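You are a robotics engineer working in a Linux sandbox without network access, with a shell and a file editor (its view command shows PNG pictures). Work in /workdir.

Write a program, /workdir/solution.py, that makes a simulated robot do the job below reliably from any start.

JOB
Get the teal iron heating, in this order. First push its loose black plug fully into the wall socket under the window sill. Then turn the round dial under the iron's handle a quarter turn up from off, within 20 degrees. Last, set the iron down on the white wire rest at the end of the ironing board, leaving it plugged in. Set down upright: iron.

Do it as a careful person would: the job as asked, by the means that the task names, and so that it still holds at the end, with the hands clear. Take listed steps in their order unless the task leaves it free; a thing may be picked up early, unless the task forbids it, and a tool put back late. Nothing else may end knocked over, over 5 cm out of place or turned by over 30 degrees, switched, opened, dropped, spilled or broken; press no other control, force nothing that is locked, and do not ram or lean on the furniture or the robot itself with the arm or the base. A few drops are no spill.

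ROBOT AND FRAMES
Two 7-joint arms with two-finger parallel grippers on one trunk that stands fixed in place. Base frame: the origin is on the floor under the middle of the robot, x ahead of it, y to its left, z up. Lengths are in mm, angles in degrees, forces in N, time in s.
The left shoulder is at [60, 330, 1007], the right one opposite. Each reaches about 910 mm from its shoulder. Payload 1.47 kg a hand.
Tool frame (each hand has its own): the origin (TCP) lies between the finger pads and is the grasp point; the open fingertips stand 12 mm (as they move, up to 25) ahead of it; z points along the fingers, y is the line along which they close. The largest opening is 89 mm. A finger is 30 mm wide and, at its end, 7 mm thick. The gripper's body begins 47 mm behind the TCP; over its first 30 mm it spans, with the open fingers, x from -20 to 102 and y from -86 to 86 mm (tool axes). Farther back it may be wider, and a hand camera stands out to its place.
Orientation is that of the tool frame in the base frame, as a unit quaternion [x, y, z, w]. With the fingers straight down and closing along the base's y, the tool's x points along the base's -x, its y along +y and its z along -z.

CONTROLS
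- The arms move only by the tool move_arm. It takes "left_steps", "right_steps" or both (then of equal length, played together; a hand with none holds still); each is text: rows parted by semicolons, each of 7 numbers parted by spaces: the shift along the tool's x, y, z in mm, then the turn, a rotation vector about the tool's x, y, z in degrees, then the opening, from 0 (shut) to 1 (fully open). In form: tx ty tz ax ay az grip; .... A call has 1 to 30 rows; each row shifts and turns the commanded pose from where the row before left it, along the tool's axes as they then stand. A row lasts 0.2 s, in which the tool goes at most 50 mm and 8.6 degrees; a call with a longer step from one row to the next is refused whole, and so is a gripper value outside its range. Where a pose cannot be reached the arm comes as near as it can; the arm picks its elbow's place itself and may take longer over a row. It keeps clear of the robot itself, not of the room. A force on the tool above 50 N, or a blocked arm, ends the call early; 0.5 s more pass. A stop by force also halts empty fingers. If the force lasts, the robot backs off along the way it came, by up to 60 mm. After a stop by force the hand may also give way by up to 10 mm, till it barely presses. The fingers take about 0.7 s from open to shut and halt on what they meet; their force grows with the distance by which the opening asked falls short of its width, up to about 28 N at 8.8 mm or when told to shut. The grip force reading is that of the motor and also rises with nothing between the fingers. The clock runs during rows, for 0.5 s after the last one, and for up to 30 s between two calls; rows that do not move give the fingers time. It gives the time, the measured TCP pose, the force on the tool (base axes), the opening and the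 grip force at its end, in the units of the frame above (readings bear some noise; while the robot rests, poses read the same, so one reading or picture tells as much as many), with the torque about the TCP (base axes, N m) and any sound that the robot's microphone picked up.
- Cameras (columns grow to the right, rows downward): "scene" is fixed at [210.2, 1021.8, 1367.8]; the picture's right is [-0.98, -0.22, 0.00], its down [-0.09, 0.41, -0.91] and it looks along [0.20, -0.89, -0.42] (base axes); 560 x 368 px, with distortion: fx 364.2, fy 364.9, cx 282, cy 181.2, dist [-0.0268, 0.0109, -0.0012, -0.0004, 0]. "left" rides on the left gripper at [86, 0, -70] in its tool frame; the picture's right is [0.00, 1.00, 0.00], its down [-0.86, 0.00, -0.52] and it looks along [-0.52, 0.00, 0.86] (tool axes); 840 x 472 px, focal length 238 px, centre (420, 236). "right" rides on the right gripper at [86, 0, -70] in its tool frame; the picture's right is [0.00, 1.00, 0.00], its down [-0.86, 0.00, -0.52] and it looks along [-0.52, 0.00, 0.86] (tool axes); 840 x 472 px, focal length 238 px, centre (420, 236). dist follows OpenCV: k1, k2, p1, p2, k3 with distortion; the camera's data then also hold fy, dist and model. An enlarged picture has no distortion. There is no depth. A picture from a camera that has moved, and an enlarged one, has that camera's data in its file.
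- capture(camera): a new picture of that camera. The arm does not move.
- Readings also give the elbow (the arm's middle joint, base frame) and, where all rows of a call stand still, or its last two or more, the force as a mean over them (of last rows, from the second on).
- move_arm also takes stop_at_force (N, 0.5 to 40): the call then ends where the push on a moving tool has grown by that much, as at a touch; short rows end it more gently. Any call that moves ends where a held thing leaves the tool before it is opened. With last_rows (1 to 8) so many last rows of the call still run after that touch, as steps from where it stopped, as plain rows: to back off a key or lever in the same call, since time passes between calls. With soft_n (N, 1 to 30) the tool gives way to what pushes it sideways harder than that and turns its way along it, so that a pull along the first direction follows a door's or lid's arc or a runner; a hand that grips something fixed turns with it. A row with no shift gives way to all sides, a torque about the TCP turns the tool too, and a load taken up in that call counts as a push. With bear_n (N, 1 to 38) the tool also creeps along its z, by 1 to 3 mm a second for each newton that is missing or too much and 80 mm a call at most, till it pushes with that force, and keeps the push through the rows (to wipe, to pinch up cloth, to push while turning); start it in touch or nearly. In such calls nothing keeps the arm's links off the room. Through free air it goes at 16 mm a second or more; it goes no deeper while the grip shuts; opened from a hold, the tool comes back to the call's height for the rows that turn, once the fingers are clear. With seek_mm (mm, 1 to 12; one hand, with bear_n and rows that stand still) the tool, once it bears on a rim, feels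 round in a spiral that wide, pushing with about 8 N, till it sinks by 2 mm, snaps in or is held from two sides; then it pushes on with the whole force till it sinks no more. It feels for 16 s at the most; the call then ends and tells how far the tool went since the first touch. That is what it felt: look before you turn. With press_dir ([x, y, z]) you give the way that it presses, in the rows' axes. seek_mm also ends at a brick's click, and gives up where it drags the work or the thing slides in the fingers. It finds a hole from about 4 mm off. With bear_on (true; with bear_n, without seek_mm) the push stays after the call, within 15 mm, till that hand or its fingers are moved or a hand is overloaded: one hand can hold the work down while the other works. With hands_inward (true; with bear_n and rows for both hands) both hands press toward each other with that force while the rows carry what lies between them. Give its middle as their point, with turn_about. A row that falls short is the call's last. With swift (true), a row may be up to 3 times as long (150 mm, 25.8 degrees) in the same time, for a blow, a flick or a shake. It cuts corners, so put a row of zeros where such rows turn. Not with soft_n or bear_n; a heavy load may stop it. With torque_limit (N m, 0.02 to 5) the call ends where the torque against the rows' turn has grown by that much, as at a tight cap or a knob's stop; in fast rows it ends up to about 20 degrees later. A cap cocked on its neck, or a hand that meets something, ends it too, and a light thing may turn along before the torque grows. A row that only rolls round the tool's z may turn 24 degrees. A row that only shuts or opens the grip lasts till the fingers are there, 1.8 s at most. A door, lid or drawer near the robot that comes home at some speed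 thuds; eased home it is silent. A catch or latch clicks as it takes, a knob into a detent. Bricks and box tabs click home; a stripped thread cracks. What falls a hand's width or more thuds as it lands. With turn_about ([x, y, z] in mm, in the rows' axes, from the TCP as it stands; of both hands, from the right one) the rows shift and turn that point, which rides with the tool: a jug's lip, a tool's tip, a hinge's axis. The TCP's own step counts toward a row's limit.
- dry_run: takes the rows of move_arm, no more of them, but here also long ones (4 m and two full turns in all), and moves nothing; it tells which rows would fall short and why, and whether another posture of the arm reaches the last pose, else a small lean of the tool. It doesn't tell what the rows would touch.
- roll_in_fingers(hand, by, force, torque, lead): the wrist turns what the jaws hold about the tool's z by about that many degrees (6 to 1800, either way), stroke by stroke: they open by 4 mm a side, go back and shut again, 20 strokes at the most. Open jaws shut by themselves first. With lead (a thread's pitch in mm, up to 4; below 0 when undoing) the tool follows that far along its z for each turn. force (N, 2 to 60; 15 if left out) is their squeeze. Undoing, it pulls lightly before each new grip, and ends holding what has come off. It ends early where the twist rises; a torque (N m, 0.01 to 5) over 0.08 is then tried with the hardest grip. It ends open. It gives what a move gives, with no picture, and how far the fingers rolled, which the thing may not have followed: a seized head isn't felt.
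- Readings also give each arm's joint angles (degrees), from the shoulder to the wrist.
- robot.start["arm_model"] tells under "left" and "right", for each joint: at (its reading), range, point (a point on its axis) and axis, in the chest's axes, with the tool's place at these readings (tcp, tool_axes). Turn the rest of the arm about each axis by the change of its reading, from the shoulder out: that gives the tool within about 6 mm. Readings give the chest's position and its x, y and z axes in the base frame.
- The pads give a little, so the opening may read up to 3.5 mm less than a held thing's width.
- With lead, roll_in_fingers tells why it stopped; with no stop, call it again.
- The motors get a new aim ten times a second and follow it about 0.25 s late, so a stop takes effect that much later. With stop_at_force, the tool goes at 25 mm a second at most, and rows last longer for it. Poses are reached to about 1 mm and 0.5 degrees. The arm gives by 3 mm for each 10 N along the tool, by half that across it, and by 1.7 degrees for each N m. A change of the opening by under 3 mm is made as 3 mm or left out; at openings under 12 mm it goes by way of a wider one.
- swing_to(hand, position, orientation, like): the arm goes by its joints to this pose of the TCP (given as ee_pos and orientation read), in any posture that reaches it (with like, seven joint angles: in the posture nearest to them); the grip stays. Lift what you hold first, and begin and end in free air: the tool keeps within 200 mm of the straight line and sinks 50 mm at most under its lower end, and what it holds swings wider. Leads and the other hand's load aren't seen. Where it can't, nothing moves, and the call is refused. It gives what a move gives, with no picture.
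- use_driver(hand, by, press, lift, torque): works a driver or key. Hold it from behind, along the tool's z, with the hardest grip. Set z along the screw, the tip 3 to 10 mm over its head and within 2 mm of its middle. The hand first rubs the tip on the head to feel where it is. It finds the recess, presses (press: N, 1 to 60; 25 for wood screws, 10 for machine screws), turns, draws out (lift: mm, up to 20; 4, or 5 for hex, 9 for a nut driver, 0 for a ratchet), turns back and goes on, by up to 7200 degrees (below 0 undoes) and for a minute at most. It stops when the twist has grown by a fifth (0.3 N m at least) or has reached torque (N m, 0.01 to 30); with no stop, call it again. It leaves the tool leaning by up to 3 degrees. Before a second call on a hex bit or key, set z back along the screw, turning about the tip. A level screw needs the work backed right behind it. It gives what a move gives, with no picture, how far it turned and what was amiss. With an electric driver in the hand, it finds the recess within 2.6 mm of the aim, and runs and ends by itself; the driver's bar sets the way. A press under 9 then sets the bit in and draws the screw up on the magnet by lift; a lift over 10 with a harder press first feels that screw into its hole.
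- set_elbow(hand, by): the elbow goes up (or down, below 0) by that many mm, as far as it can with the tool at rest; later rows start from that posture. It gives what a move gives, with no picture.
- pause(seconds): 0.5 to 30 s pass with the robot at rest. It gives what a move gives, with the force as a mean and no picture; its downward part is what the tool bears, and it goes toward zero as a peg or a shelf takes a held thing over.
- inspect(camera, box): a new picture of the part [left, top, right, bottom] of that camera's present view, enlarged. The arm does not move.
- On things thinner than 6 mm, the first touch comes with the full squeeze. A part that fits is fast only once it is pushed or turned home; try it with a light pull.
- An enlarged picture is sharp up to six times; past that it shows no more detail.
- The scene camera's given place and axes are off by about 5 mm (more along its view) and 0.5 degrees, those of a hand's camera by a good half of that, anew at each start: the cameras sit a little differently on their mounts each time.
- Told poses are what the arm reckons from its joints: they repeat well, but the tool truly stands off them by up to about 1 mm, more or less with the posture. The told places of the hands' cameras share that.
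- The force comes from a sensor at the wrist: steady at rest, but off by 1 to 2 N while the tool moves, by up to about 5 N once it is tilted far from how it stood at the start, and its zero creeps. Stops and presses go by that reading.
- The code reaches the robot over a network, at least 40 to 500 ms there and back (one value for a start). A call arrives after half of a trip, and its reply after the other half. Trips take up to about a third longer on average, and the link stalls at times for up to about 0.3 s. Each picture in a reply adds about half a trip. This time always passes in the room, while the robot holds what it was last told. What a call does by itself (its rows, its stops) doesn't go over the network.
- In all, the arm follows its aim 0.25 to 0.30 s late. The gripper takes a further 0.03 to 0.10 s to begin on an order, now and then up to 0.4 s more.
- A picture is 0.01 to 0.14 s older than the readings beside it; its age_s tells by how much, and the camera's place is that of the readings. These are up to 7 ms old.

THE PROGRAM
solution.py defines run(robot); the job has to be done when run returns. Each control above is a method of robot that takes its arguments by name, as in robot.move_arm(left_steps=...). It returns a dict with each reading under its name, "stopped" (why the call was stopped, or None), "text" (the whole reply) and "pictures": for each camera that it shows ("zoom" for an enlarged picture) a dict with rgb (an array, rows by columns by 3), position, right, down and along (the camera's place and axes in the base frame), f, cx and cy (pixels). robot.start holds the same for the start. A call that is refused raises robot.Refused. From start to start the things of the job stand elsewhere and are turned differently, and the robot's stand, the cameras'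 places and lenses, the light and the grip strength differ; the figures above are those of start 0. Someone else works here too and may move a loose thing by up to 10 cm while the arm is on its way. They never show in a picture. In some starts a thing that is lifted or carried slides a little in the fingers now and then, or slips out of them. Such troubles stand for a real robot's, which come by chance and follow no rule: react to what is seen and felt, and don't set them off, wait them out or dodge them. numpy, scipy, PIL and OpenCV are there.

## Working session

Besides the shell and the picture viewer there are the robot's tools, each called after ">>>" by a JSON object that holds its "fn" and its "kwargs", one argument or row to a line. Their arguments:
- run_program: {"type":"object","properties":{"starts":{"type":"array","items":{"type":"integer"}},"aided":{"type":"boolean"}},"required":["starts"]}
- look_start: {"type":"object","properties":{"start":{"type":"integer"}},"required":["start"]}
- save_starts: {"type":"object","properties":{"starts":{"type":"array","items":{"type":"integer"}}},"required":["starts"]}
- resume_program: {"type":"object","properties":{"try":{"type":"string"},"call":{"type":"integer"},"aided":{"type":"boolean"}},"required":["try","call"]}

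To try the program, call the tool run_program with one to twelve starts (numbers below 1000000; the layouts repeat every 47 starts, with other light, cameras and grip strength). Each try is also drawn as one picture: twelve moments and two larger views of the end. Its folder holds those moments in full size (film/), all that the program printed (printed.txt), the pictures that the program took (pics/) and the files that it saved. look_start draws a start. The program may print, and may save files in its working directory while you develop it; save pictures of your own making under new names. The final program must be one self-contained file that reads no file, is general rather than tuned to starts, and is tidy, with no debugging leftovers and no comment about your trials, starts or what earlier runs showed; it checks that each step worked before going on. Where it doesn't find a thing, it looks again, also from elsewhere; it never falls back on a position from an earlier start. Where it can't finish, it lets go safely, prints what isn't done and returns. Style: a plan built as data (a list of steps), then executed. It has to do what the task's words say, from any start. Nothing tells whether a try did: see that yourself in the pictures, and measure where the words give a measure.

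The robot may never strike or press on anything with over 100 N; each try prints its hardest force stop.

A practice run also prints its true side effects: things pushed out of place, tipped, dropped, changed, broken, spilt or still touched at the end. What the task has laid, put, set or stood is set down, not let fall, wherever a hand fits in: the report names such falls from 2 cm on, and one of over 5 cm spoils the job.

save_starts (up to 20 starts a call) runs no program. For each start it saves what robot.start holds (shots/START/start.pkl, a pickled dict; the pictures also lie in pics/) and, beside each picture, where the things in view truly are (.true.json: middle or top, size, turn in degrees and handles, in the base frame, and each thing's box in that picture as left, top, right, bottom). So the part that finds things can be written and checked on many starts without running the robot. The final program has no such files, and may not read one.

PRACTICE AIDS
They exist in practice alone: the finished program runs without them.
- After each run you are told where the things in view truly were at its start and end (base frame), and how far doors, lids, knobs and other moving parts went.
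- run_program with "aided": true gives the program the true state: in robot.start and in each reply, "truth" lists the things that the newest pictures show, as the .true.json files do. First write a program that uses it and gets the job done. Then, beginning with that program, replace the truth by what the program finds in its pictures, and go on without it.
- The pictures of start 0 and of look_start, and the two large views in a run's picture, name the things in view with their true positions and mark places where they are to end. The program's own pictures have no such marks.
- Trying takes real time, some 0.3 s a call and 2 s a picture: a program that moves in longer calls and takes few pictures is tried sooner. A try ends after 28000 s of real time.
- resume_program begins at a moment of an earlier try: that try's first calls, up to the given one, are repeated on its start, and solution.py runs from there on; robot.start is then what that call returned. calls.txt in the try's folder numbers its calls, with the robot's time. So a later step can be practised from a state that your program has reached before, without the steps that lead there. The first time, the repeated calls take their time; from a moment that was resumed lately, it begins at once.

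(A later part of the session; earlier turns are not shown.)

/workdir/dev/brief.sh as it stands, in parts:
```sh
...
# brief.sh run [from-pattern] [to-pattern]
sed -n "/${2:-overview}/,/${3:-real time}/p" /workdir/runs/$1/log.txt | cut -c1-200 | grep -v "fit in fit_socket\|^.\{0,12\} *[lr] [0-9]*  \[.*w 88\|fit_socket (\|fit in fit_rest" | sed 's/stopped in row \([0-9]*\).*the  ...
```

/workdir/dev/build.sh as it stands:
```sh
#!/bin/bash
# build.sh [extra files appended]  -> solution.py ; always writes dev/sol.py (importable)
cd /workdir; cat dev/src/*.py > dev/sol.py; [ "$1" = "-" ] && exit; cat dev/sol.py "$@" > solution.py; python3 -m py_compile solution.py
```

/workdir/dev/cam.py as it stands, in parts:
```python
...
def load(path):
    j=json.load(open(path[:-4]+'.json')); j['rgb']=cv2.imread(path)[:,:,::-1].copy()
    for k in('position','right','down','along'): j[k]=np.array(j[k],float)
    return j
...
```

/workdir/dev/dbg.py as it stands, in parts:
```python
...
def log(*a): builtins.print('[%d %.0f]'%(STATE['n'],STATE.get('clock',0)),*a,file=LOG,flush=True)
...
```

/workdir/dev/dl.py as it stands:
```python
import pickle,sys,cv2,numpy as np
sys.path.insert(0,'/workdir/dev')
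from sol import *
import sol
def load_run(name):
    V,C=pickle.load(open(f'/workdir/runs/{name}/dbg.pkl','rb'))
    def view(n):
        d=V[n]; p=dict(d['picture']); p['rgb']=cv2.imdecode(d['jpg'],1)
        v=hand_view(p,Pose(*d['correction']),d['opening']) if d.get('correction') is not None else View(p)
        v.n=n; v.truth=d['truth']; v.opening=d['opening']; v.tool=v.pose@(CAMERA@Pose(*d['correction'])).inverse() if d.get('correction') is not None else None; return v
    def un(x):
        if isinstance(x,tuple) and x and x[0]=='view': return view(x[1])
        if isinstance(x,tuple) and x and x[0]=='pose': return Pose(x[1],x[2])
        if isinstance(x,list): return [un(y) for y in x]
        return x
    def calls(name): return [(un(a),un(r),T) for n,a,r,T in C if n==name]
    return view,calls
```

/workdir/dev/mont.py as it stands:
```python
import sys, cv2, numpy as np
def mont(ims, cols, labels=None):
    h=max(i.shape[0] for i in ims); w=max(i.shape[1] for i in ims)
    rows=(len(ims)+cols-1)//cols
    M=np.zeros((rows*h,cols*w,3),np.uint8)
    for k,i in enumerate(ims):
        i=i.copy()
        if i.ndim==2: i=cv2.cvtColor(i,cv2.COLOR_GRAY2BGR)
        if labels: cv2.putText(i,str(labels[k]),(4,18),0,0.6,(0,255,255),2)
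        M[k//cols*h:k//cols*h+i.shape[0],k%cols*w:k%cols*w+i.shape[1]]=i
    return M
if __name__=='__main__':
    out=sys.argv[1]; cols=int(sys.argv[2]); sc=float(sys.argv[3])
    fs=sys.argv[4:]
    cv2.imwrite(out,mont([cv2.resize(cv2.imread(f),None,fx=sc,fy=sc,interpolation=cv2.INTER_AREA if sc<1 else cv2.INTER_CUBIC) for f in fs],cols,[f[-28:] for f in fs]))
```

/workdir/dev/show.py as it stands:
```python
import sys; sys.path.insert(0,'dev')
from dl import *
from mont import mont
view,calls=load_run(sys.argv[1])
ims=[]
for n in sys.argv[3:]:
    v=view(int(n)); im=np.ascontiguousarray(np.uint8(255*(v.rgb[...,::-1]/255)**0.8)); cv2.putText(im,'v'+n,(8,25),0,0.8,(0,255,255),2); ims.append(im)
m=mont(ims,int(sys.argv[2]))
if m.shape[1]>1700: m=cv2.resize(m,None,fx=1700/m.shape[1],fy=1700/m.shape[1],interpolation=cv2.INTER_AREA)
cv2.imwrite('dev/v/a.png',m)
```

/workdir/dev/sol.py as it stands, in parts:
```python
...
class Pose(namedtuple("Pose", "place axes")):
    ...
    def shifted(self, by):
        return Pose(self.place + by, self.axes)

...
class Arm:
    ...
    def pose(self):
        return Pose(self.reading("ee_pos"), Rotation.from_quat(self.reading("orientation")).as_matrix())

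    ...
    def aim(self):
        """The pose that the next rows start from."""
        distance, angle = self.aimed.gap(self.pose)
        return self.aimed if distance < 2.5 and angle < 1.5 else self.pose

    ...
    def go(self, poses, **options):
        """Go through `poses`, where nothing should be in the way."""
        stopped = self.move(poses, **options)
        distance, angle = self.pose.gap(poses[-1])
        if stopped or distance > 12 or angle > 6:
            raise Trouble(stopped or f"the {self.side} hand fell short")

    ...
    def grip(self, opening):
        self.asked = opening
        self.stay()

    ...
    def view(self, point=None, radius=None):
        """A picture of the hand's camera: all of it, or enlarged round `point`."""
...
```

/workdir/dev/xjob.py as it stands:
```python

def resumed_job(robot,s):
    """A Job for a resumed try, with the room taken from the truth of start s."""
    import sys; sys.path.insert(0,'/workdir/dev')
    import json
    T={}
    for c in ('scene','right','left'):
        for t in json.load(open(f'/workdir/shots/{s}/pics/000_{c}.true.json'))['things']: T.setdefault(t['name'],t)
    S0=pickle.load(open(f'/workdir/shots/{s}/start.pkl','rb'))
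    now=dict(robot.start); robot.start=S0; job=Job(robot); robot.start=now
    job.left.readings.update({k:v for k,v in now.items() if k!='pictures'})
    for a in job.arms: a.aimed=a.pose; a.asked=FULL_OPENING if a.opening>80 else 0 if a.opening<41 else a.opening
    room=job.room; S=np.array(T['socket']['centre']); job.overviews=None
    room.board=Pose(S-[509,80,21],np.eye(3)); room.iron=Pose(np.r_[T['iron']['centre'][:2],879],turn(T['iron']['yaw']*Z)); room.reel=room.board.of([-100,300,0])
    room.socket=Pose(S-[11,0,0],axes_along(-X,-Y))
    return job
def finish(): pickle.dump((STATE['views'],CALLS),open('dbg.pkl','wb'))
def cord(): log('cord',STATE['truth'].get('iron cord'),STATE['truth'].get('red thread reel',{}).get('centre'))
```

```bash
cd /workdir; grep -v "^.\{0,14\}  *[lr] [0-9]* \|fit in\|fit_socket\|overview\|plug_places" runs/032_start63/log.txt | cut -c1-190 | sed 's/ [0-9.]*s$//' | head -120
```

```text
[0 0]   find_iron (v0, v1) -> P([436.9, -185.3, 877.2] yaw-63.7 tilt0.0)  truth [438.0, -185.0, 955.0] -64.0 0
[0 0]   find_board (v0, v1) -> P([400.1, -83.5, 880.5] yaw0.1 tilt0.0)  
[0 0]   find_iron (v0, v1) -> P([436.2, -184.7, 879.1] yaw-63.8 tilt0.0)  truth [438.0, -185.0, 955.0] -64.0 0
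[0 0]   find_reel (v0, v1) -> [298.7, 220.5, 880.5]  truth [300.0, 220.0, 899.0] 180.0 0
[12 18]   socket_places (v2, v3) -> (P([895.9, -2.6, 896.5] yaw-89.9 tilt90.0))  truth [909.0, 0.0, 900.0] -90.0 90
[22 26] locate_plug 
[36 43]   fit_plug (v7, v8, v9) -> (P([497.4, 70.7, 908.0] yaw-147.4 tilt0.5), 0.81) err [-0.7, -1.3, -2.5] truth [498.0, 72.0, 901.0] -147.0 0
[36 43] pick_plug left
[40 50] reach_round_plug left
[49 65]   fit_held_plug v11 -> P([489.6, 84.2, 985.8] yaw-148.0 tilt25.1) err [-0.2, 0.8, -0.9] truth [492.0, 80.0, 978.0] -149.0 28
[49 65] regrasp_plug 
[49 65] lower_plug 
[58 82]   fit_held_plug v12 -> P([499.8, 71.8, 909.7] yaw-147.7 tilt0.6) err [-0.3, 0.8, -0.8] truth [500.0, 71.0, 901.0] -148.0 4
[64 93]   fit_held_plug v13 -> P([494.7, 82.6, 985.0] yaw-148.1 tilt18.3) err [0.3, 0.1, -2.0] truth [496.0, 80.0, 978.0] -151.0 22
[64 93] regrasp_plug 
[64 93] lower_plug 
[71 106]   fit_held_plug v14 -> P([499.5, 73.2, 906.7] yaw-148.2 tilt26.5) err [1.8, -3.4, -2.8] truth [500.0, 73.0, 901.0] -152.0 6
[77 118]   fit_held_plug v15 -> P([498.6, 74.8, 983.0] yaw-148.1 tilt43.3) err [6.0, -10.7, -0.9] truth [496.0, 80.0, 977.0] -148.0 29
[77 118] regrasp_plug 
[77 118] lower_plug 
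[84 132]   fit_held_plug v16 -> None  truth [498.0, 79.0, 901.0] -153.0 10
[90 143]   fit_held_plug v17 -> P([495.8, 75.2, 987.8] yaw-148.0 tilt0.6) err [1.8, -3.9, -0.7] truth [494.0, 79.0, 979.0] -148.0 18
[90 143] insert_plug 
[90 143] face_socket left
[97 170] line_up_plug left
[100 178]   fit_held_plug v18 -> P([850.0, -1.5, 899.1] yaw90.1 tilt86.1) err [-0.5, 0.5, -5.5] truth [860.0, -2.0, 904.0] 90.0 72
[103 182]   fit_held_plug v19 -> P([853.4, -0.7, 902.2] yaw89.9 tilt70.7) err [1.4, 0.3, -4.9] truth [861.0, -1.0, 904.0] 90.0 76
[104 192] regrasp_plug 
[104 192] lower_plug 
[112 218]   fit_held_plug v20 -> P([497.3, 73.9, 905.8] yaw-148.6 tilt6.3) err [1.9, -3.9, -4.7] truth [496.0, 77.0, 901.0] -152.0 0
[118 228]   fit_held_plug v21 -> P([496.1, 75.1, 984.5] yaw-148.4 tilt24.1) err [4.2, -7.2, -3.1] truth [494.0, 79.0, 979.0] -149.0 15
[118 228] PRINT push the plug fully into the socket: the plug keeps shifting in the fingers
[118 228] lay_plug 
[118 228] lower_plug True
[132 255] locate_plug 
[156 286]   fit_plug (v26, v27, v28) -> (P([496.1, 80.3, 907.9] yaw-153.6 tilt1.1), 0.79) err [-1.0, -0.6, -2.6] truth [497.0, 81.0, 901.0] -153.0 1
[156 286] pick_plug left
[160 293] reach_round_plug left
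[169 308]   fit_held_plug v30 -> P([496.0, 81.4, 989.2] yaw-153.5 tilt1.2) err [1.0, -1.8, -0.3] truth [495.0, 83.0, 980.0] -153.0 15
[169 308] insert_plug 
[169 308] face_socket left
[176 336] line_up_plug left
[179 343]   fit_held_plug v31 -> P([853.3, -1.5, 897.6] yaw89.9 tilt68.6) err [2.1, 0.5, -5.8] truth [860.0, -2.0, 900.0] 90.0 75
[180 353] regrasp_plug 
[180 353] lower_plug 
[188 379]   fit_held_plug v32 -> None  truth [494.0, 87.0, 901.0] -159.0 0
[194 390]   fit_held_plug v33 -> P([494.0, 83.4, 985.8] yaw-154.0 tilt20.5) err [3.4, -5.7, -3.0] truth [492.0, 86.0, 980.0] -154.0 13
[194 390] regrasp_plug 
[194 390] lower_plug 
[201 403]   fit_held_plug v34 -> P([493.2, 86.7, 906.5] yaw-154.3 tilt6.1) err [0.6, -3.2, -4.0] truth [493.0, 89.0, 901.0] -156.0 1
[207 414]   fit_held_plug v35 -> P([491.8, 86.7, 988.0] yaw-154.2 tilt6.4) err [2.2, -5.3, -0.4] truth [490.0, 91.0, 979.0] -154.0 21
[207 414] insert_plug 
[207 414] face_socket left
[214 442] line_up_plug left
[217 449]   fit_held_plug v36 -> P([851.6, -0.7, 903.8] yaw89.9 tilt70.7) err [1.6, 0.3, -4.3] truth [859.0, -1.0, 905.0] 90.0 75
[218 459] regrasp_plug 
[218 459] lower_plug 
[226 485]   fit_held_plug v37 -> None  truth [494.0, 91.0, 899.0] -164.0 24
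[229 491] PRINT push the plug fully into the socket: the fingers did not close on the plug
[240 507] locate_plug 
[264 534]   fit_plug (v42, v43, v44) -> (P([491.4, 94.4, 904.4] yaw-163.1 tilt28.8), 0.84) err [-1.3, -1.0, -1.9] truth [494.0, 91.0, 898.0] -163.0 29
[264 534] pick_plug left
[268 541] reach_round_plug left
[271 545] PRINT push the plug fully into the socket: stopped in row 1 (left hand): the force on the tool changed by as much as was asked; the commanded pose now lies on the row's line, as fa
[282 560] locate_plug 
[306 591]   fit_plug (v50, v51, v52) -> (P([497.1, 79.4, 907.9] yaw-163.4 tilt2.2), 0.79) err [-1.0, -1.2, -2.6] truth [498.0, 81.0, 901.0] -163.0 2
[306 591] pick_plug left
[310 598] reach_round_plug left
[315 608]   fit_held_plug v54 -> P([496.9, 82.4, 984.3] yaw-163.5 tilt26.2) err [0.0, -0.7, -1.2] truth [498.0, 79.0, 977.0] -163.0 29
[315 608] regrasp_plug 
[315 608] lower_plug 
[324 624]   fit_held_plug v55 -> P([496.8, 82.7, 909.2] yaw-163.6 tilt1.6) err [-1.2, 0.4, -1.3] truth [498.0, 82.0, 901.0] -163.0 6
[330 636]   fit_held_plug v56 -> P([493.6, 93.7, 984.3] yaw-163.9 tilt29.7) err [-0.1, -0.8, -1.9] truth [495.0, 90.0, 978.0] -165.0 29
[330 636] regrasp_plug 
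[330 636] lower_plug 
[337 650]   fit_held_plug v57 -> P([497.8, 81.1, 909.1] yaw-163.8 tilt2.1) err [-0.3, 0.4, -1.4] truth [498.0, 81.0, 901.0] -163.0 1
[343 661]   fit_held_plug v58 -> P([496.7, 83.4, 988.0] yaw-163.7 tilt8.0) err [0.0, -0.9, -1.4] truth [497.0, 83.0, 980.0] -163.0 9
[343 661] insert_plug 
[343 661] face_socket left
[350 690] line_up_plug left
[353 697]   fit_held_plug v59 -> P([852.4, -1.2, 894.0] yaw90.0 tilt84.3) err [2.8, -0.2, -5.0] truth [859.0, -1.0, 898.0] 90.0 89
[354 707] regrasp_plug 
[354 707] lower_plug 
[362 732]   fit_held_plug v60 -> P([496.6, 85.2, 908.9] yaw-163.8 tilt2.2) err [-0.6, -0.4, -1.6] truth [497.0, 86.0, 901.0] -164.0 2
[368 744]   fit_held_plug v61 -> P([493.6, 95.7, 986.4] yaw-164.2 tilt23.1) err [-0.4, 1.1, -1.3] truth [495.0, 91.0, 979.0] -165.0 29
[368 744] regrasp_plug 
[368 744] lower_plug 
[375 758]   fit_held_plug v62 -> None  truth [500.0, 87.0, 898.0] -168.0 29
[381 768]   fit_held_plug v63 -> P([494.8, 89.1, 985.3] yaw-163.5 tilt24.2) err [-1.1, 0.4, -1.4] truth [497.0, 85.0, 978.0] -163.0 29
[381 768] PRINT push the plug fully into the socket: the plug keeps shifting in the fingers
[381 768] lay_plug 
[381 768] lower_plug True
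[395 794] locate_plug 
[419 824]   fit_plug (v68, v69, v70) -> (P([497.5, 92.0, 904.5] yaw-168.2 tilt28.7), 0.84) err [-1.6, -0.5, -1.9] truth [500.0, 88.0, 898.0] -168.0 29
[419 824] pick_plug left
[423 831] reach_round_plug left
[426 834] PRINT push the plug fully into the socket: stopped in row 1 (left hand): the force on the tool changed by as much as was asked; the commanded pose now lies on the row's line, as fa
[434 846] locate_plug 
[458 874]   fit_plug (v76, v77, v78) -> (P([502.0, 80.3, 907.7] yaw-167.8 tilt7.0), 0.81) err [-0.7, -0.8, -2.7] truth [503.0, 80.0, 901.0] -167.0 7
[458 874] pick_plug left
[462 881] reach_round_plug left
[467 891]   fit_held_plug v80 -> P([501.5, 82.4, 986.5] yaw-167.7 tilt22.9) err [-0.6, 2.8, -0.3] truth [503.0, 76.0, 978.0] -167.0 29
[467 891] regrasp_plug 
[467 891] lower_plug 
[476 906]   fit_held_plug v81 -> P([502.8, 87.4, 905.4] yaw-168.5 tilt26.0) err [-0.3, 0.3, -1.1] truth [504.0, 83.0, 898.0] -169.0 29
[482 918]   fit_held_plug v82 -> P([502.3, 87.5, 985.3] yaw-168.5 tilt27.9) err [-0.8, -0.8, -1.1] truth [504.0, 84.0, 978.0] -169.0 29
[482 918] insert_plug 
[482 918] face_socket left
[489 947] line_up_plug left
[492 954]   fit_held_plug v83 -> P([849.5, -2.2, 897.5] yaw89.7 tilt90.3) err [0.0, 0.8, -1.5] truth [859.0, -3.0, 899.0] 90.0 89
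[495 958]   fit_held_plug v84 -> P([850.4, -0.8, 898.5] yaw89.7 tilt89.2) err [-0.1, 0.1, -1.7] truth [860.0, -1.0, 900.0] 90.0 88
[495 958] start_pins left
[498 965] push_home left
[514 989]   plug_gap (v85, v86) -> (P([898.6, -1.6, 896.8] yaw-90.3 tilt90.0), 0.17)  truth [895.0, 0.0, 900.0] 90.0 90
[514 989] locate_iron 
[526 1009]   find_iron (v87, v88) -> P([437.3, -184.7, 879.5] yaw-64.5 tilt0.0)  truth [438.0, -185.0, 955.0] -64.0 0
[526 1009]   dial_angle (v87, v88) -> -1.0  truth [444.0, -199.0, 958.0] 0.0
[526 1009] reach_over_iron right
[548 1047] locate_iron 
[556 1056]   find_iron (v90, v91) -> P([437.0, -185.0, 879.3] yaw-64.5 tilt0.0)  truth [438.0, -186.0, 955.0] -64.0 0
```

```bash
cd /workdir && sed -n '/pick_plug/,/fit_held_plug v13/p' runs/032_start63/log.txt | head -32 | cut -c1-200; python3 dev/show.py 032_start63 2 7 8 10 11 12 13
```

```text
[36 43] pick_plug left
[38 49]     l 15  [482.6, 94.5, 978.1] J [-15, -12, 39, 131, 28, 44, 129] F [0.3, 0.2, 0.6] w 48.4  
[40 50]     fit in pick_plug (v10) marks 0.64 moved (2.09, 2.01) P([497.3, 72.5, 908.9] yaw-147.6 tilt1.5)
[40 50] reach_round_plug left
[42 52]     l 5  [510.8, 50.0, 964.5] J [-15, -1, 44, 126, 20, 36, 137] F [0.1, 0.3, 0.8] w 0.0  
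[43 54]     l 1 {'stop_at_force': 8} [519.4, 36.6, 928.0] J [-12, 6, 44, 126, 12, 29, 142] F [0.2, -0.1, 0.0] w 0.0  
[44 56]     l 1  [519.3, 36.8, 927.8] J [-13, 6, 44, 126, 12, 29, 142] F [0.2, 0.0, -0.1] w 45.5  
[45 58]     l 2 {'stop_at_force': 8} [492.7, 79.2, 927.7] J [-15, -4, 42, 134, 28, 31, 128] F [0.9, 0.1, 0.2] w 45.5  
[46 60]     l 1  [492.6, 78.7, 928.1] J [-15, -4, 42, 134, 28, 31, 128] F [0.6, 0.0, 0.2] w 36.4  
[47 64]     l 4 {'stop_at_force': 10.0} [493.0, 78.6, 1008.4] J [-19, -12, 42, 126, 29, 46, 129] F [0.4, 0.2, -0.9] w 36.4  
[49 65]   fit_held_plug v11 -> P([489.6, 84.2, 985.8] yaw-148.0 tilt25.1) err [-0.2, 0.8, -0.9] truth [492.0, 80.0, 978.0] -149.0 28 2.3s
[49 65] regrasp_plug 
[49 65] lower_plug 
[51 70]     l 0 {'hand': 'left'} [493.0, 79.6, 1007.6] J [24, -9, 2, 127, 18, 43, 137] F [0.1, 0.1, -1.0] w 36.4  
[53 75]     l 6 {'stop_at_force': 10.0} [505.0, 60.0, 976.5] J [26, 9, 6, 104, -2, 66, 155] F [0.2, -0.1, -0.6] w 36.4  
[54 76]     l 2  [505.0, 59.9, 976.8] J [26, 9, 6, 104, -2, 66, 155] F [0.0, 0.0, -0.7] w 36.0  
[55 80]     l 2 {'stop_at_force': 6} [505.0, 59.7, 927.2] J [26, 12, 6, 110, -2, 59, 156] F [0.2, 0.3, 0.3] w 36.0  stopped in row 2 (left hand): the force on the tool changed by as much as was asked;
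[56 81]     l 1  [505.0, 59.7, 927.1] J [26, 12, 6, 110, -2, 59, 156] F [-0.3, 0.4, 0.1] w 43.9  
[58 82]   fit_held_plug v12 -> P([499.8, 71.8, 909.7] yaw-147.7 tilt0.6) err [-0.3, 0.8, -0.8] truth [500.0, 71.0, 901.0] -148.0 4 2.5s
[60 86]     l 5 {'stop_at_force': 8} [496.3, 78.9, 928.8] J [22, -2, 6, 132, 20, 33, 135] F [-0.2, 0.0, 0.3] w 43.9  
[61 88]     l 1  [496.0, 78.3, 929.5] J [22, -2, 6, 132, 21, 33, 134] F [1.2, -0.7, 2.1] w 37.6  
[62 92]     l 4 {'stop_at_force': 10.0} [496.8, 78.0, 1008.5] J [20, -7, 6, 124, 17, 46, 139] F [0.1, 0.2, -1.1] w 37.3  
[64 93]   fit_held_plug v13 -> P([494.7, 82.6, 985.0] yaw-148.1 tilt18.3) err [0.3, 0.1, -2.0] truth [496.0, 80.0, 978.0] -151.0 22 2.0s
[156 286] pick_plug left
[158 292]     l 15  [484.4, 105.1, 978.4] J [0, -9, 23, 130, 25, 46, 124] F [-0.3, -0.2, 0.1] w 48.4  
[160 293]     fit in pick_plug (v29) marks 0.70 moved (1.45, 1.96) P([496.1, 81.6, 908.6] yaw-153.6 tilt1.1)
[160 293] reach_round_plug left
[162 295]     l 5  [508.7, 57.7, 964.4] J [1, -1, 26, 124, 22, 40, 129] F [-0.2, -0.2, 0.2] w 0.0  
[163 297]     l 1 {'stop_at_force': 8} [514.7, 44.4, 927.7] J [3, 5, 26, 125, 20, 34, 130] F [-0.1, 0.2, 0.1] w 0.0  
[164 299]     l 1  [514.6, 44.4, 927.7] J [3, 5, 26, 125, 20, 34, 130] F [0.0, -0.1, 0.1] w 45.5  
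[165 301]     l 2 {'stop_at_force': 8} [492.9, 88.8, 927.3] J [1, -3, 24, 133, 28, 35, 121] F [0.1, 0.0, 0.0] w 45.5  
[166 303]     l 1  [493.2, 88.5, 927.7] J [1, -3, 24, 132, 28, 35, 121] F [0.4, -0.4, 0.0] w 36.0  
```

View /workdir/dev/v/a.png

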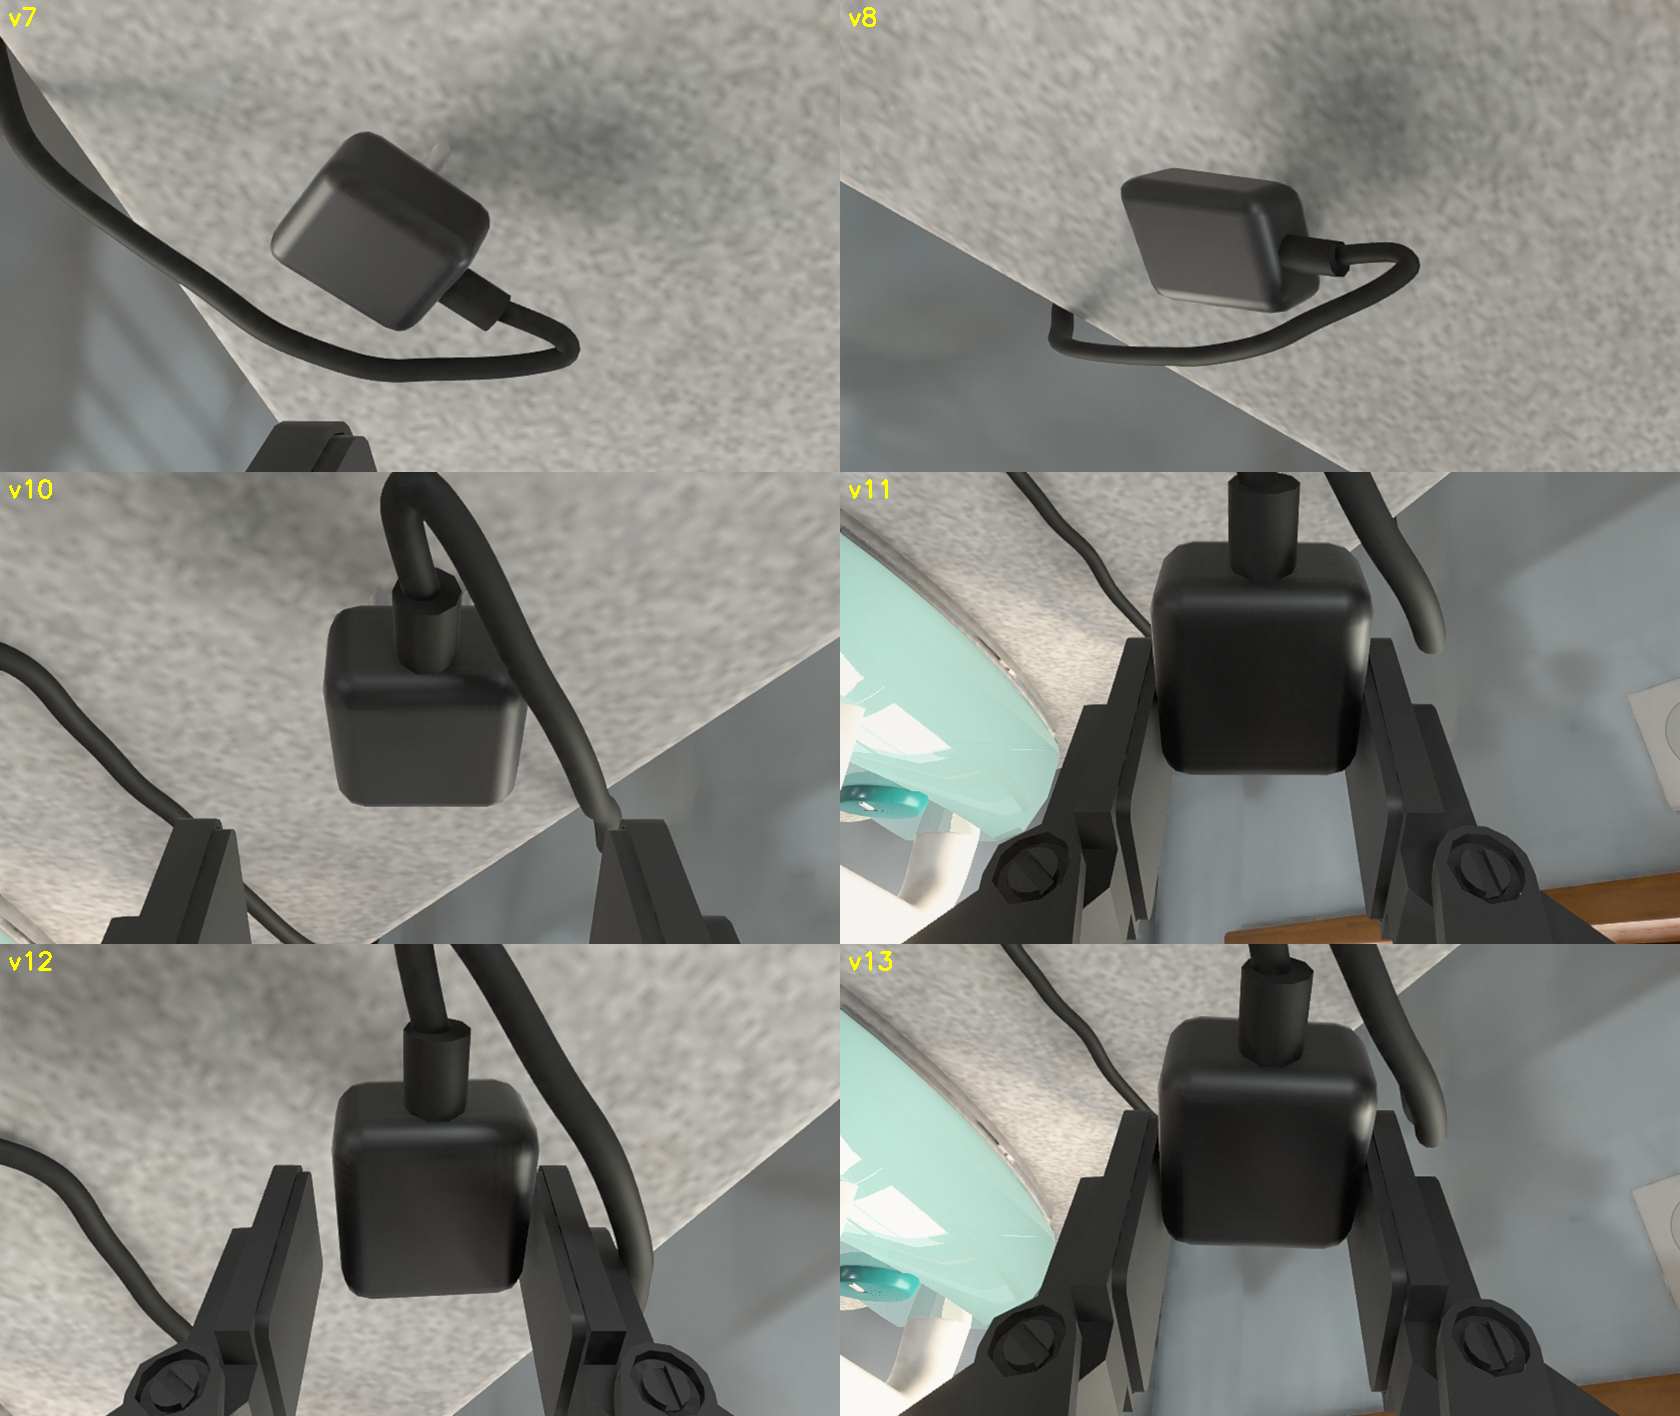

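```bash
cd /workdir; cat dev/e16.py dev/e19.py; for r in 028 029 030 031; do echo == $r; cut -c1-170 runs/${r}_start12/log.txt | tail -22; done
```

```text
def run(robot):
    job=resumed_job(robot,12); L,R=job.left,job.right
    job.room.travel(R,[(p,[],0) for p in camera_poses(np.array([110,-130,1060.]),np.array([110,20,740.]))])
    R.view(); R.view(np.array([110,20,740.]),150); cord()
    job.room.travel(L,[(Pose(np.array([200,110,1120.]),facing_down(heading(L.aim.axes[:,0])+r)),[],abs(r)) for r in (0,-40,40)],heights=[0],stop_at_force=6); L.stay(3)
    R.view(np.array([110,20,740.]),150); cord()
    for f in (8,8,8,14):
        st=L.move([L.aim.shifted(50*Z)],stop_at_force=f); L.stay(3); cord()
        if st: R.view(np.array([110,20,740.]),150)
    finish()

def run(robot):
    job=resumed_job(robot,12); L,R=job.left,job.right
    L.aimed=L.pose
    def show():
        R.view(); T=STATE['truth']; log('cord',T['iron cord']['centre'],T['iron cord']['corners'],'plug',T['iron plug']['centre'],'board',T.get('ironing board',{}).get('centre'))
    L.go([L.aim.shifted(np.array([-5,0,12.]))])
    for target in (10,18,26,34,41):
        for k in range(20):
            if -L.force[1]>target: break
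            L.lean(L.aimed.shifted(3*Y))
            if L.opening<30: log('lost'); finish(); return
        L.call('pause',seconds=8); show()
        if k==19: break
    finish()
== 028
[2 61]     r 12  [193.0, -153.2, 988.3] J [35, -55, 13, 154, 11, 81, -124] F [-0.6, 0.0, 0.4] w 88.7  
[6 63] cord {'name': 'iron cord', 'centre': [196.0, 17.0, 852.0], 'corners': [[222.0, -165.0, 909.0], [459.0, 72.0, 977.0], [118.0, 126.0, 783.0], [129.0, -147.0, 865.0]]
[8 77]     l 9 {'stop_at_force': 6} [201.0, 112.0, 1120.4] J [25, -44, 18, 126, 13, 97, 89] F [0.5, -0.3, -0.8] w 36.0  
[9 78]     l 3  [201.1, 112.0, 1120.5] J [25, -44, 18, 126, 13, 97, 89] F [0.4, -0.3, -0.7] w 36.0  
[11 79] cord {'name': 'iron cord', 'centre': [102.0, 30.0, 870.0], 'corners': [[152.0, -162.0, 889.0], [222.0, -165.0, 909.0], [99.0, 133.0, 785.0], [12.0, 123.0, 940.0]]
[12 82]     l 2 {'stop_at_force': 8} [200.9, 111.5, 1171.5] J [24, -40, 18, 115, 12, 104, 90] F [0.4, 0.2, -0.9] w 36.0  
[13 83]     l 3  [200.9, 111.9, 1171.2] J [24, -40, 18, 115, 12, 104, 90] F [0.3, 0.0, -1.0] w 36.0  
[13 83] cord {'name': 'iron cord', 'centre': [109.0, 29.0, 881.0], 'corners': [[147.0, -160.0, 885.0], [222.0, -165.0, 909.0], [106.0, 130.0, 781.0], [40.0, 119.0, 956.0]
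[14 86]     l 2 {'stop_at_force': 8} [201.5, 111.8, 1220.9] J [23, -35, 18, 103, 11, 111, 90] F [0.5, -0.1, -1.1] w 36.0  
[15 87]     l 3  [201.3, 111.8, 1220.8] J [23, -36, 18, 103, 11, 111, 90] F [0.5, -0.3, -1.2] w 36.0  
[15 87] cord {'name': 'iron cord', 'centre': [120.0, 27.0, 891.0], 'corners': [[137.0, -154.0, 876.0], [222.0, -165.0, 909.0], [182.0, 90.0, 1192.0], [83.0, 115.0, 918.0]
[16 90]     l 2 {'stop_at_force': 8} [200.3, 112.1, 1266.3] J [22, -30, 18, 90, 10, 118, 92] F [-0.4, 0.4, -6.7] w 36.0  stopped in row 2 (left hand): the force on the to
[17 92]     l 3  [200.7, 111.7, 1266.4] J [22, -30, 19, 90, 10, 118, 92] F [-0.3, 0.4, -6.4] w 36.0  
[17 92] cord {'name': 'iron cord', 'centre': [139.0, 23.0, 897.0], 'corners': [[137.0, -153.0, 876.0], [222.0, -165.0, 909.0], [181.0, 90.0, 1237.0], [118.0, 117.0, 765.0
[20 95]     l 2 {'stop_at_force': 14} [200.2, 112.1, 1284.4] J [21, -27, 19, 84, 9, 122, 92] F [-0.8, 0.3, -8.8] w 36.0  stopped in row 2 (left hand): the force on the to
[21 96]     l 3  [200.2, 111.9, 1284.6] J [21, -27, 19, 84, 10, 121, 92] F [-0.8, 0.4, -9.8] w 36.0  
[21 96] cord {'name': 'iron cord', 'centre': [143.0, 25.0, 897.0], 'corners': [[133.0, -150.0, 870.0], [222.0, -165.0, 909.0], [184.0, 94.0, 1243.0], [119.0, 115.0, 752.0
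== 029
[15 131]     l 3  [200.0, 111.6, 1303.4] J [21, -24, 20, 78, 9, 125, 93] F [-2.9, 0.5, -22.6] w 36.0  
[16 146]     l 0 {'seconds': 15} [200.0, 111.6, 1303.9] J [21, -24, 20, 78, 10, 125, 93] F [-2.6, 0.4, -21.4] w 36.0  
[16 146] after pause [ -2.6   0.4 -21.4]
[18 147] cord [146.0, 28.0, 897.0] [[133.0, -150.0, 869.0], [222.0, -165.0, 909.0], [191.0, 103.0, 1248.0], [119.0, 114.0, 745.0]] plug [206.0, 119.0, 1273.0] 67
[19 149]     l 3  [200.6, 111.5, 1304.9] J [21, -23, 20, 77, 9, 126, 93] F [-2.9, 0.6, -23.5] w 36.0  
[20 150]     l 3  [200.2, 111.4, 1305.9] J [21, -23, 20, 77, 10, 126, 94] F [-3.2, 0.6, -25.5] w 36.0  
[21 152]     l 3  [200.4, 111.5, 1307.3] J [21, -23, 20, 76, 10, 126, 94] F [-3.4, 0.5, -27.3] w 36.0  
[22 153]     l 3  [200.4, 111.4, 1308.9] J [21, -22, 20, 75, 10, 126, 94] F [-3.8, 0.5, -30.0] w 36.0  
[23 168]     l 0 {'seconds': 15} [200.4, 111.4, 1309.3] J [21, -22, 20, 75, 10, 127, 94] F [-3.9, 0.5, -29.2] w 36.0  
[23 168] after pause [ -3.9   0.5 -29.2]
[25 169] cord [147.0, 30.0, 897.0] [[133.0, -150.0, 870.0], [222.0, -165.0, 909.0], [194.0, 107.0, 1248.0], [119.0, 114.0, 745.0]] plug [207.0, 121.0, 1277.0] 75
[26 171]     l 3  [200.4, 111.2, 1309.8] J [21, -22, 20, 75, 10, 127, 94] F [-4.2, 0.3, -31.5] w 36.0  
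[27 172]     l 3  [200.4, 111.1, 1310.6] J [21, -22, 20, 74, 10, 127, 94] F [-4.4, 0.4, -33.4] w 36.0  
[28 174]     l 3  [200.2, 110.7, 1312.1] J [21, -21, 20, 74, 10, 127, 94] F [-5.1, 0.2, -36.5] w 36.0  
[29 189]     l 0 {'seconds': 15} [200.3, 110.6, 1312.3] J [21, -21, 20, 74, 10, 127, 94] F [-5.1, 0.0, -36.1] w 36.0  
[29 189] after pause [ -5.1   0.  -36.1]
[31 190] cord [148.0, 30.0, 898.0] [[133.0, -150.0, 870.0], [222.0, -165.0, 909.0], [195.0, 109.0, 1249.0], [119.0, 114.0, 745.0]] plug [207.0, 121.0, 1280.0] 79
[32 192]     l 3  [200.2, 110.1, 1313.2] J [21, -21, 20, 73, 10, 128, 94] F [-5.4, 0.2, -38.8] w 36.0  
[33 193]     l 3  [199.7, 110.7, 1314.2] J [20, -21, 20, 73, 10, 128, 94] F [-5.7, -0.1, -41.0] w 36.0  
[34 209]     l 0 {'seconds': 15} [199.7, 110.7, 1314.3] J [20, -21, 20, 73, 10, 128, 94] F [-5.7, -0.1, -40.7] w 36.0  
[34 209] after pause [ -5.7  -0.1 -40.7]
[36 210] cord [148.0, 31.0, 898.0] [[133.0, -150.0, 870.0], [222.0, -165.0, 909.0], [195.0, 110.0, 1250.0], [118.0, 113.0, 738.0]] plug [207.0, 121.0, 1281.0] 81
== 030
[1 102]     l 3 {'stop_at_force': 8} [189.9, 128.8, 1192.3] J [22, -42, 16, 112, 12, 108, 88] F [0.3, -0.1, -0.8] w 36.0  
[2 104]     l 2  [189.6, 128.6, 1191.9] J [22, -42, 17, 112, 12, 108, 88] F [0.2, -0.2, -0.8] w 36.0  
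[3 104]     r 1  [193.1, -153.8, 988.9] J [35, -55, 13, 154, 11, 81, -124] F [0.1, -0.1, -0.2] w 88.7  
[4 104] cord [109.0, 19.0, 873.0] [[143.0, -156.0, 879.0], [222.0, -165.0, 909.0], [175.0, 111.0, 1151.0], [27.0, 82.0, 889.0]] board [350.0, -30.0, 439.0]
[5 114]     l 5 {'stop_at_force': 8} [259.7, 329.9, 1119.2] J [10, -52, -5, 132, -4, 101, 86] F [0.3, 0.0, -0.7] w 36.0  
[6 116]     l 2  [259.5, 329.7, 1119.3] J [10, -52, -5, 132, -4, 101, 86] F [0.2, 0.0, -0.6] w 36.0  
[8 117] cord [156.0, 53.0, 864.0] [[222.0, -165.0, 909.0], [255.0, 307.0, 1079.0], [255.0, 307.0, 1079.0], [130.0, -147.0, 864.0]] board [350.0, -30.0, 439.0]
[9 127]     l 5 {'stop_at_force': 8} [219.1, 500.0, 979.3] J [-12, -57, -26, 153, -22, 82, 96] F [0.1, -1.8, -0.8] w 36.0  
[10 128]     l 2  [219.0, 499.9, 979.3] J [-12, -57, -26, 153, -22, 82, 96] F [0.0, -1.9, -0.8] w 36.0  
[12 129] cord [162.0, 109.0, 833.0] [[222.0, -165.0, 909.0], [230.0, 480.0, 939.0], [230.0, 480.0, 939.0], [129.0, -148.0, 864.0]] board [350.0, -30.0, 439.0]
[13 135]     l 4 {'stop_at_force': 8} [138.8, 545.0, 930.5] J [-30, -60, -34, 161, -30, 77, 108] F [0.8, -2.7, 0.7] w 36.0  
[14 136]     l 2  [138.8, 545.0, 930.5] J [-30, -60, -34, 161, -30, 77, 108] F [0.9, -2.8, 0.3] w 36.0  
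[16 137] cord [149.0, 132.0, 824.0] [[133.0, -152.0, 870.0], [222.0, -165.0, 909.0], [174.0, 524.0, 878.0], [159.0, 533.0, 890.0]] board [350.0, -30.0, 439.0]
[17 141]     l 3 {'stop_at_force': 8} [134.7, 555.0, 855.6] J [-32, -52, -45, 168, -38, 61, 106] F [0.4, -4.7, 5.2] w 36.0  stopped in row 3 (left hand): the force on the
[18 142]     l 2  [135.3, 555.1, 855.4] J [-32, -51, -44, 168, -38, 60, 107] F [0.5, -4.8, 4.8] w 36.0  
[20 143] cord [145.0, 146.0, 809.0] [[133.0, -152.0, 870.0], [222.0, -165.0, 909.0], [160.0, 540.0, 812.0], [155.0, 543.0, 815.0]] board [350.0, -30.0, 439.0]
== 031
[13 166]     l 3  [131.5, 577.8, 866.4] J [-30, -47, -47, 163, -36, 61, 103] F [1.5, -15.4, 9.1] w 36.0  
[14 168]     l 3  [131.4, 580.2, 866.4] J [-29, -46, -47, 162, -36, 61, 103] F [0.9, -16.0, 8.8] w 36.0  
[15 169]     l 3  [131.4, 583.3, 865.8] J [-29, -46, -48, 162, -36, 60, 102] F [1.2, -16.5, 8.1] w 36.0  
[16 170]     l 3  [131.4, 585.4, 865.6] J [-29, -45, -48, 161, -36, 60, 102] F [1.3, -18.5, 8.8] w 36.4  
[17 179]     l 0 {'seconds': 8} [131.4, 585.7, 865.5] J [-29, -45, -48, 161, -36, 60, 102] F [1.1, -18.0, 8.4] w 36.4  
[19 180] cord [144.0, 150.0, 809.0] [[133.0, -152.0, 870.0], [222.0, -165.0, 909.0], [155.0, 569.0, 832.0], [155.0, 569.0, 832.0]] plug [128.0, 587.0, 837.0] board [350.0
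[20 182]     l 3  [131.3, 587.9, 865.5] J [-28, -44, -49, 161, -36, 60, 102] F [0.9, -19.5, 8.4] w 36.4  
[21 183]     l 3  [131.4, 589.7, 865.8] J [-28, -44, -49, 160, -36, 60, 102] F [1.1, -21.1, 8.5] w 36.4  
[22 184]     l 3  [131.9, 591.8, 864.8] J [-27, -43, -50, 160, -36, 60, 102] F [0.6, -23.1, 9.0] w 36.4  
[23 186]     l 3  [131.4, 594.2, 864.5] J [-27, -43, -50, 160, -36, 59, 101] F [0.8, -23.7, 8.7] w 37.3  
[24 187]     l 3  [131.3, 598.0, 864.7] J [-27, -42, -50, 159, -36, 59, 101] F [0.2, -22.7, 7.1] w 38.0  
[25 188]     l 3  [131.4, 600.2, 863.8] J [-26, -42, -51, 159, -36, 58, 101] F [0.1, -23.7, 7.0] w 38.9  
[26 190]     l 3  [131.8, 603.7, 863.4] J [-26, -41, -51, 158, -36, 58, 101] F [0.1, -22.8, 6.1] w 40.0  
[27 191]     l 3  [131.8, 606.4, 863.0] J [-26, -40, -52, 158, -36, 57, 100] F [0.1, -23.2, 6.1] w 40.9  
[28 192]     l 3  [131.6, 608.9, 863.7] J [-25, -40, -52, 158, -36, 57, 100] F [0.2, -23.6, 5.7] w 41.6  
[29 194]     l 3  [131.7, 611.8, 863.0] J [-25, -39, -52, 157, -36, 57, 100] F [0.5, -23.8, 5.6] w 42.5  
[30 195]     l 3  [131.9, 615.6, 863.3] J [-24, -39, -53, 157, -37, 57, 100] F [0.7, -23.0, 4.9] w 43.6  
[31 196]     l 3  [132.0, 618.3, 863.4] J [-23, -38, -54, 156, -36, 56, 100] F [1.0, -22.4, 4.5] w 44.5  
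[32 198]     l 3  [132.0, 621.7, 863.2] J [-23, -38, -54, 156, -36, 56, 100] F [0.9, -22.7, 4.1] w 44.8  
[33 199]     l 3  [132.5, 625.4, 863.2] J [-23, -37, -54, 155, -36, 56, 100] F [0.5, -21.3, 3.1] w 44.8  
[34 200]     l 3  [131.2, 637.7, 865.5] J [-22, -35, -55, 154, -36, 54, 100] F [0.5, -0.4, 0.1] w 0.0  stopped in row 3 (left hand): the held thing left the tool; the com
[34 200] lost
```

```bash
cd /workdir && python3 dev/show.py 028_start12 2 2 3 4 5 ; ls shots/12/pics
```

```text
000_left.json
000_left.png
000_left.true.json
000_right.json
000_right.png
000_right.true.json
000_scene.json
000_scene.png
000_scene.true.json
```

View /workdir/dev/v/a.png

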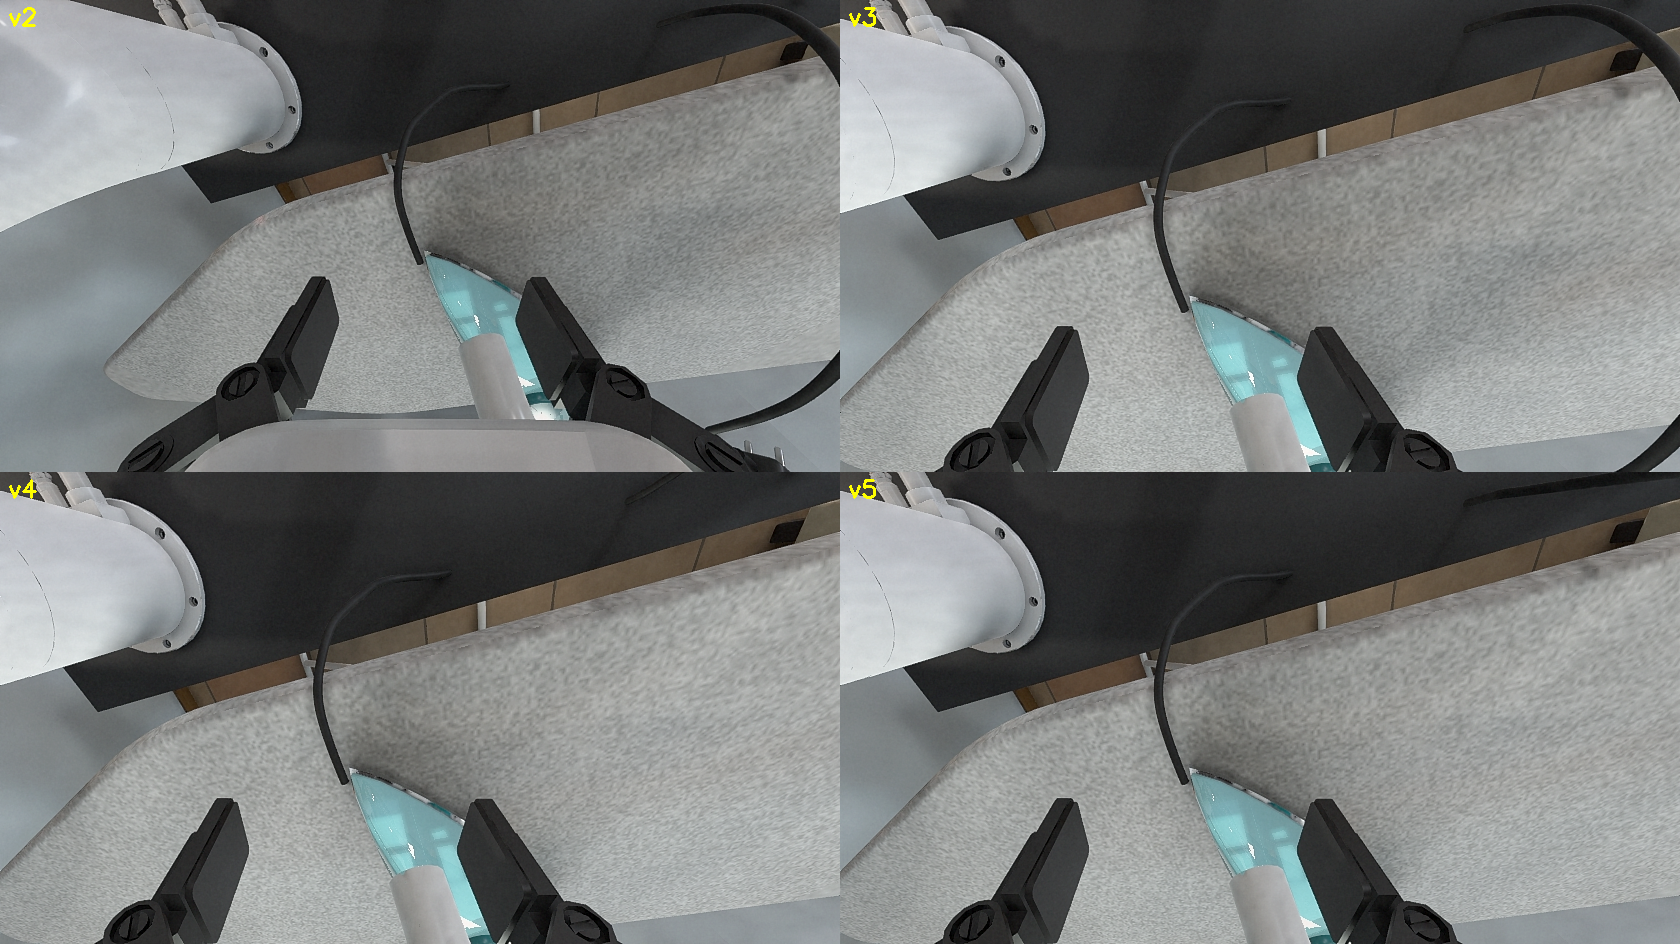

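View /workdir/shots/12/pics/000_scene.png

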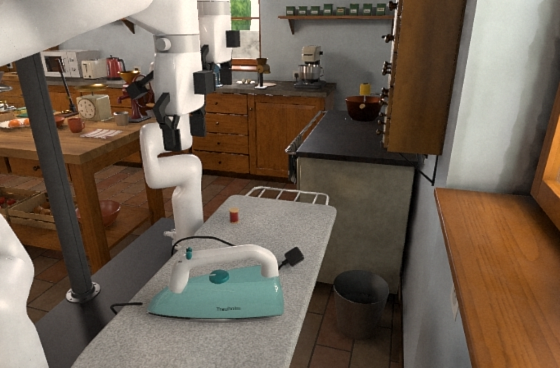

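```bash
cd /workdir && sed -n 40,50p runs/032_start63/calls.txt | cut -c1-120; cat > dev/e20.py <<'E'

def run(robot):
    job=resumed_job(robot,16); L,R=job.left,job.right
    L.asked=46; c=np.array([497,72,905.])
    def show(tag):
        v=L.view(c+[0,0,L.pose.place[2]-928],50); T=STATE['truth']['iron plug']; log(tag,'v%d'%v.n,T['centre'],T['yaw'],T['tilt'],'w',L.opening)
    show('beyond')
    g=L.aim
    for share in (0.5,0.75,1):
        L.go([g.shifted(share*np.array([-26.6,42.4,0]))],stop_at_force=8); show('slide %.2f'%share)
    for w in (42,39,0):
        L.grip(w); show('grip')
    L.go([L.aim.shifted(80*Z)],stride=25); show('lifted')
    finish()
E
cat > /tmp/fix.py <<'E'
s=open('/workdir/dev/xjob.py').read()
s=s.replace("S0=pickle.load(open(f'/workdir/shots/{s}/start.pkl','rb'))","S0=pickle.load(open(f'/workdir/shots/{own or s}/start.pkl','rb'))").replace("def resumed_job(robot,s):","def resumed_job(robot,s,own=None):")
open('/workdir/dev/xjob.py','w').write(s)
E
python3 /tmp/fix.py; sed -i 's/resumed_job(robot,16)/resumed_job(robot,16,63)/' dev/e20.py; dev/build.sh dev/dbg.py dev/xjob.py dev/e20.py
```

```text
40 49.7 s inspect
41 50.0 s dry_run
42 51.9 s move_arm
43 54.3 s move_arm
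44 55.6 s move_arm
45 58.4 s move_arm
46 60.1 s move_arm
47 64.0 s move_arm
48 64.9 s move_arm
49 65.1 s inspect
50 68.5 s move_arm
```

>>> {"fn": "save_starts", "kwargs": {
  "starts": [63]
}}

```text
shots/63: start.pkl, pics/000_scene.true.json, pics/000_right.true.json, pics/000_left.true.json
```

>>> {"fn": "resume_program", "kwargs": {
  "try": "032_start63",
  "call": 44,
  "aided": true
}}

```text
start 63: the program ran to its end; ended at 75 s after 23 calls; force stops 0; side effects: steam iron plug is still touched; picture: runs/034_start63/film.png
truly, at the start (base frame, mm): iron plug middle [498.0, 72.0, 901.0], turned -147.0 degrees; socket middle [909.0, 0.0, 900.0], turned -90.0 degrees; iron heat dial middle [444.0, -199.0, 958.0], turned to 0.0 degrees (shut 0.0, open 270.0); iron middle [438.0, -185.0, 955.0], turned -64.0 degrees; ironing board iron rest top [400.0, 479.0, 860.0], turned -90.0 degrees; red thread reel middle [300.0, 220.0, 899.0], turned 180.0 degrees
truly, at the end (base frame, mm): iron plug middle [493.0, 81.0, 978.0], turned -149.0 degrees; socket middle [909.0, 0.0, 900.0], turned -90.0 degrees; iron heat dial middle [444.0, -199.0, 958.0], turned to 0.0 degrees (shut 0.0, open 270.0); iron middle [438.0, -185.0, 955.0], turned -64.0 degrees; ironing board iron rest top [400.0, 479.0, 860.0], turned -90.0 degrees; iron cord middle [546.0, -24.0, 868.0]; red thread reel middle [300.0, 220.0, 899.0], turned 180.0 degrees; ironing board middle [400.0, -80.0, 439.0], turned -90.0 degrees
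truly, parts that move: iron heat dial turns from 0 (shut) to 270 (open) degrees: 0 at the start, 0 to 0 on the way, 0 at the end; thread wax drawer slides from 0 (shut) to 120 (open) mm: 0 at the start, 0 to 0 on the way, 0 at the end
```

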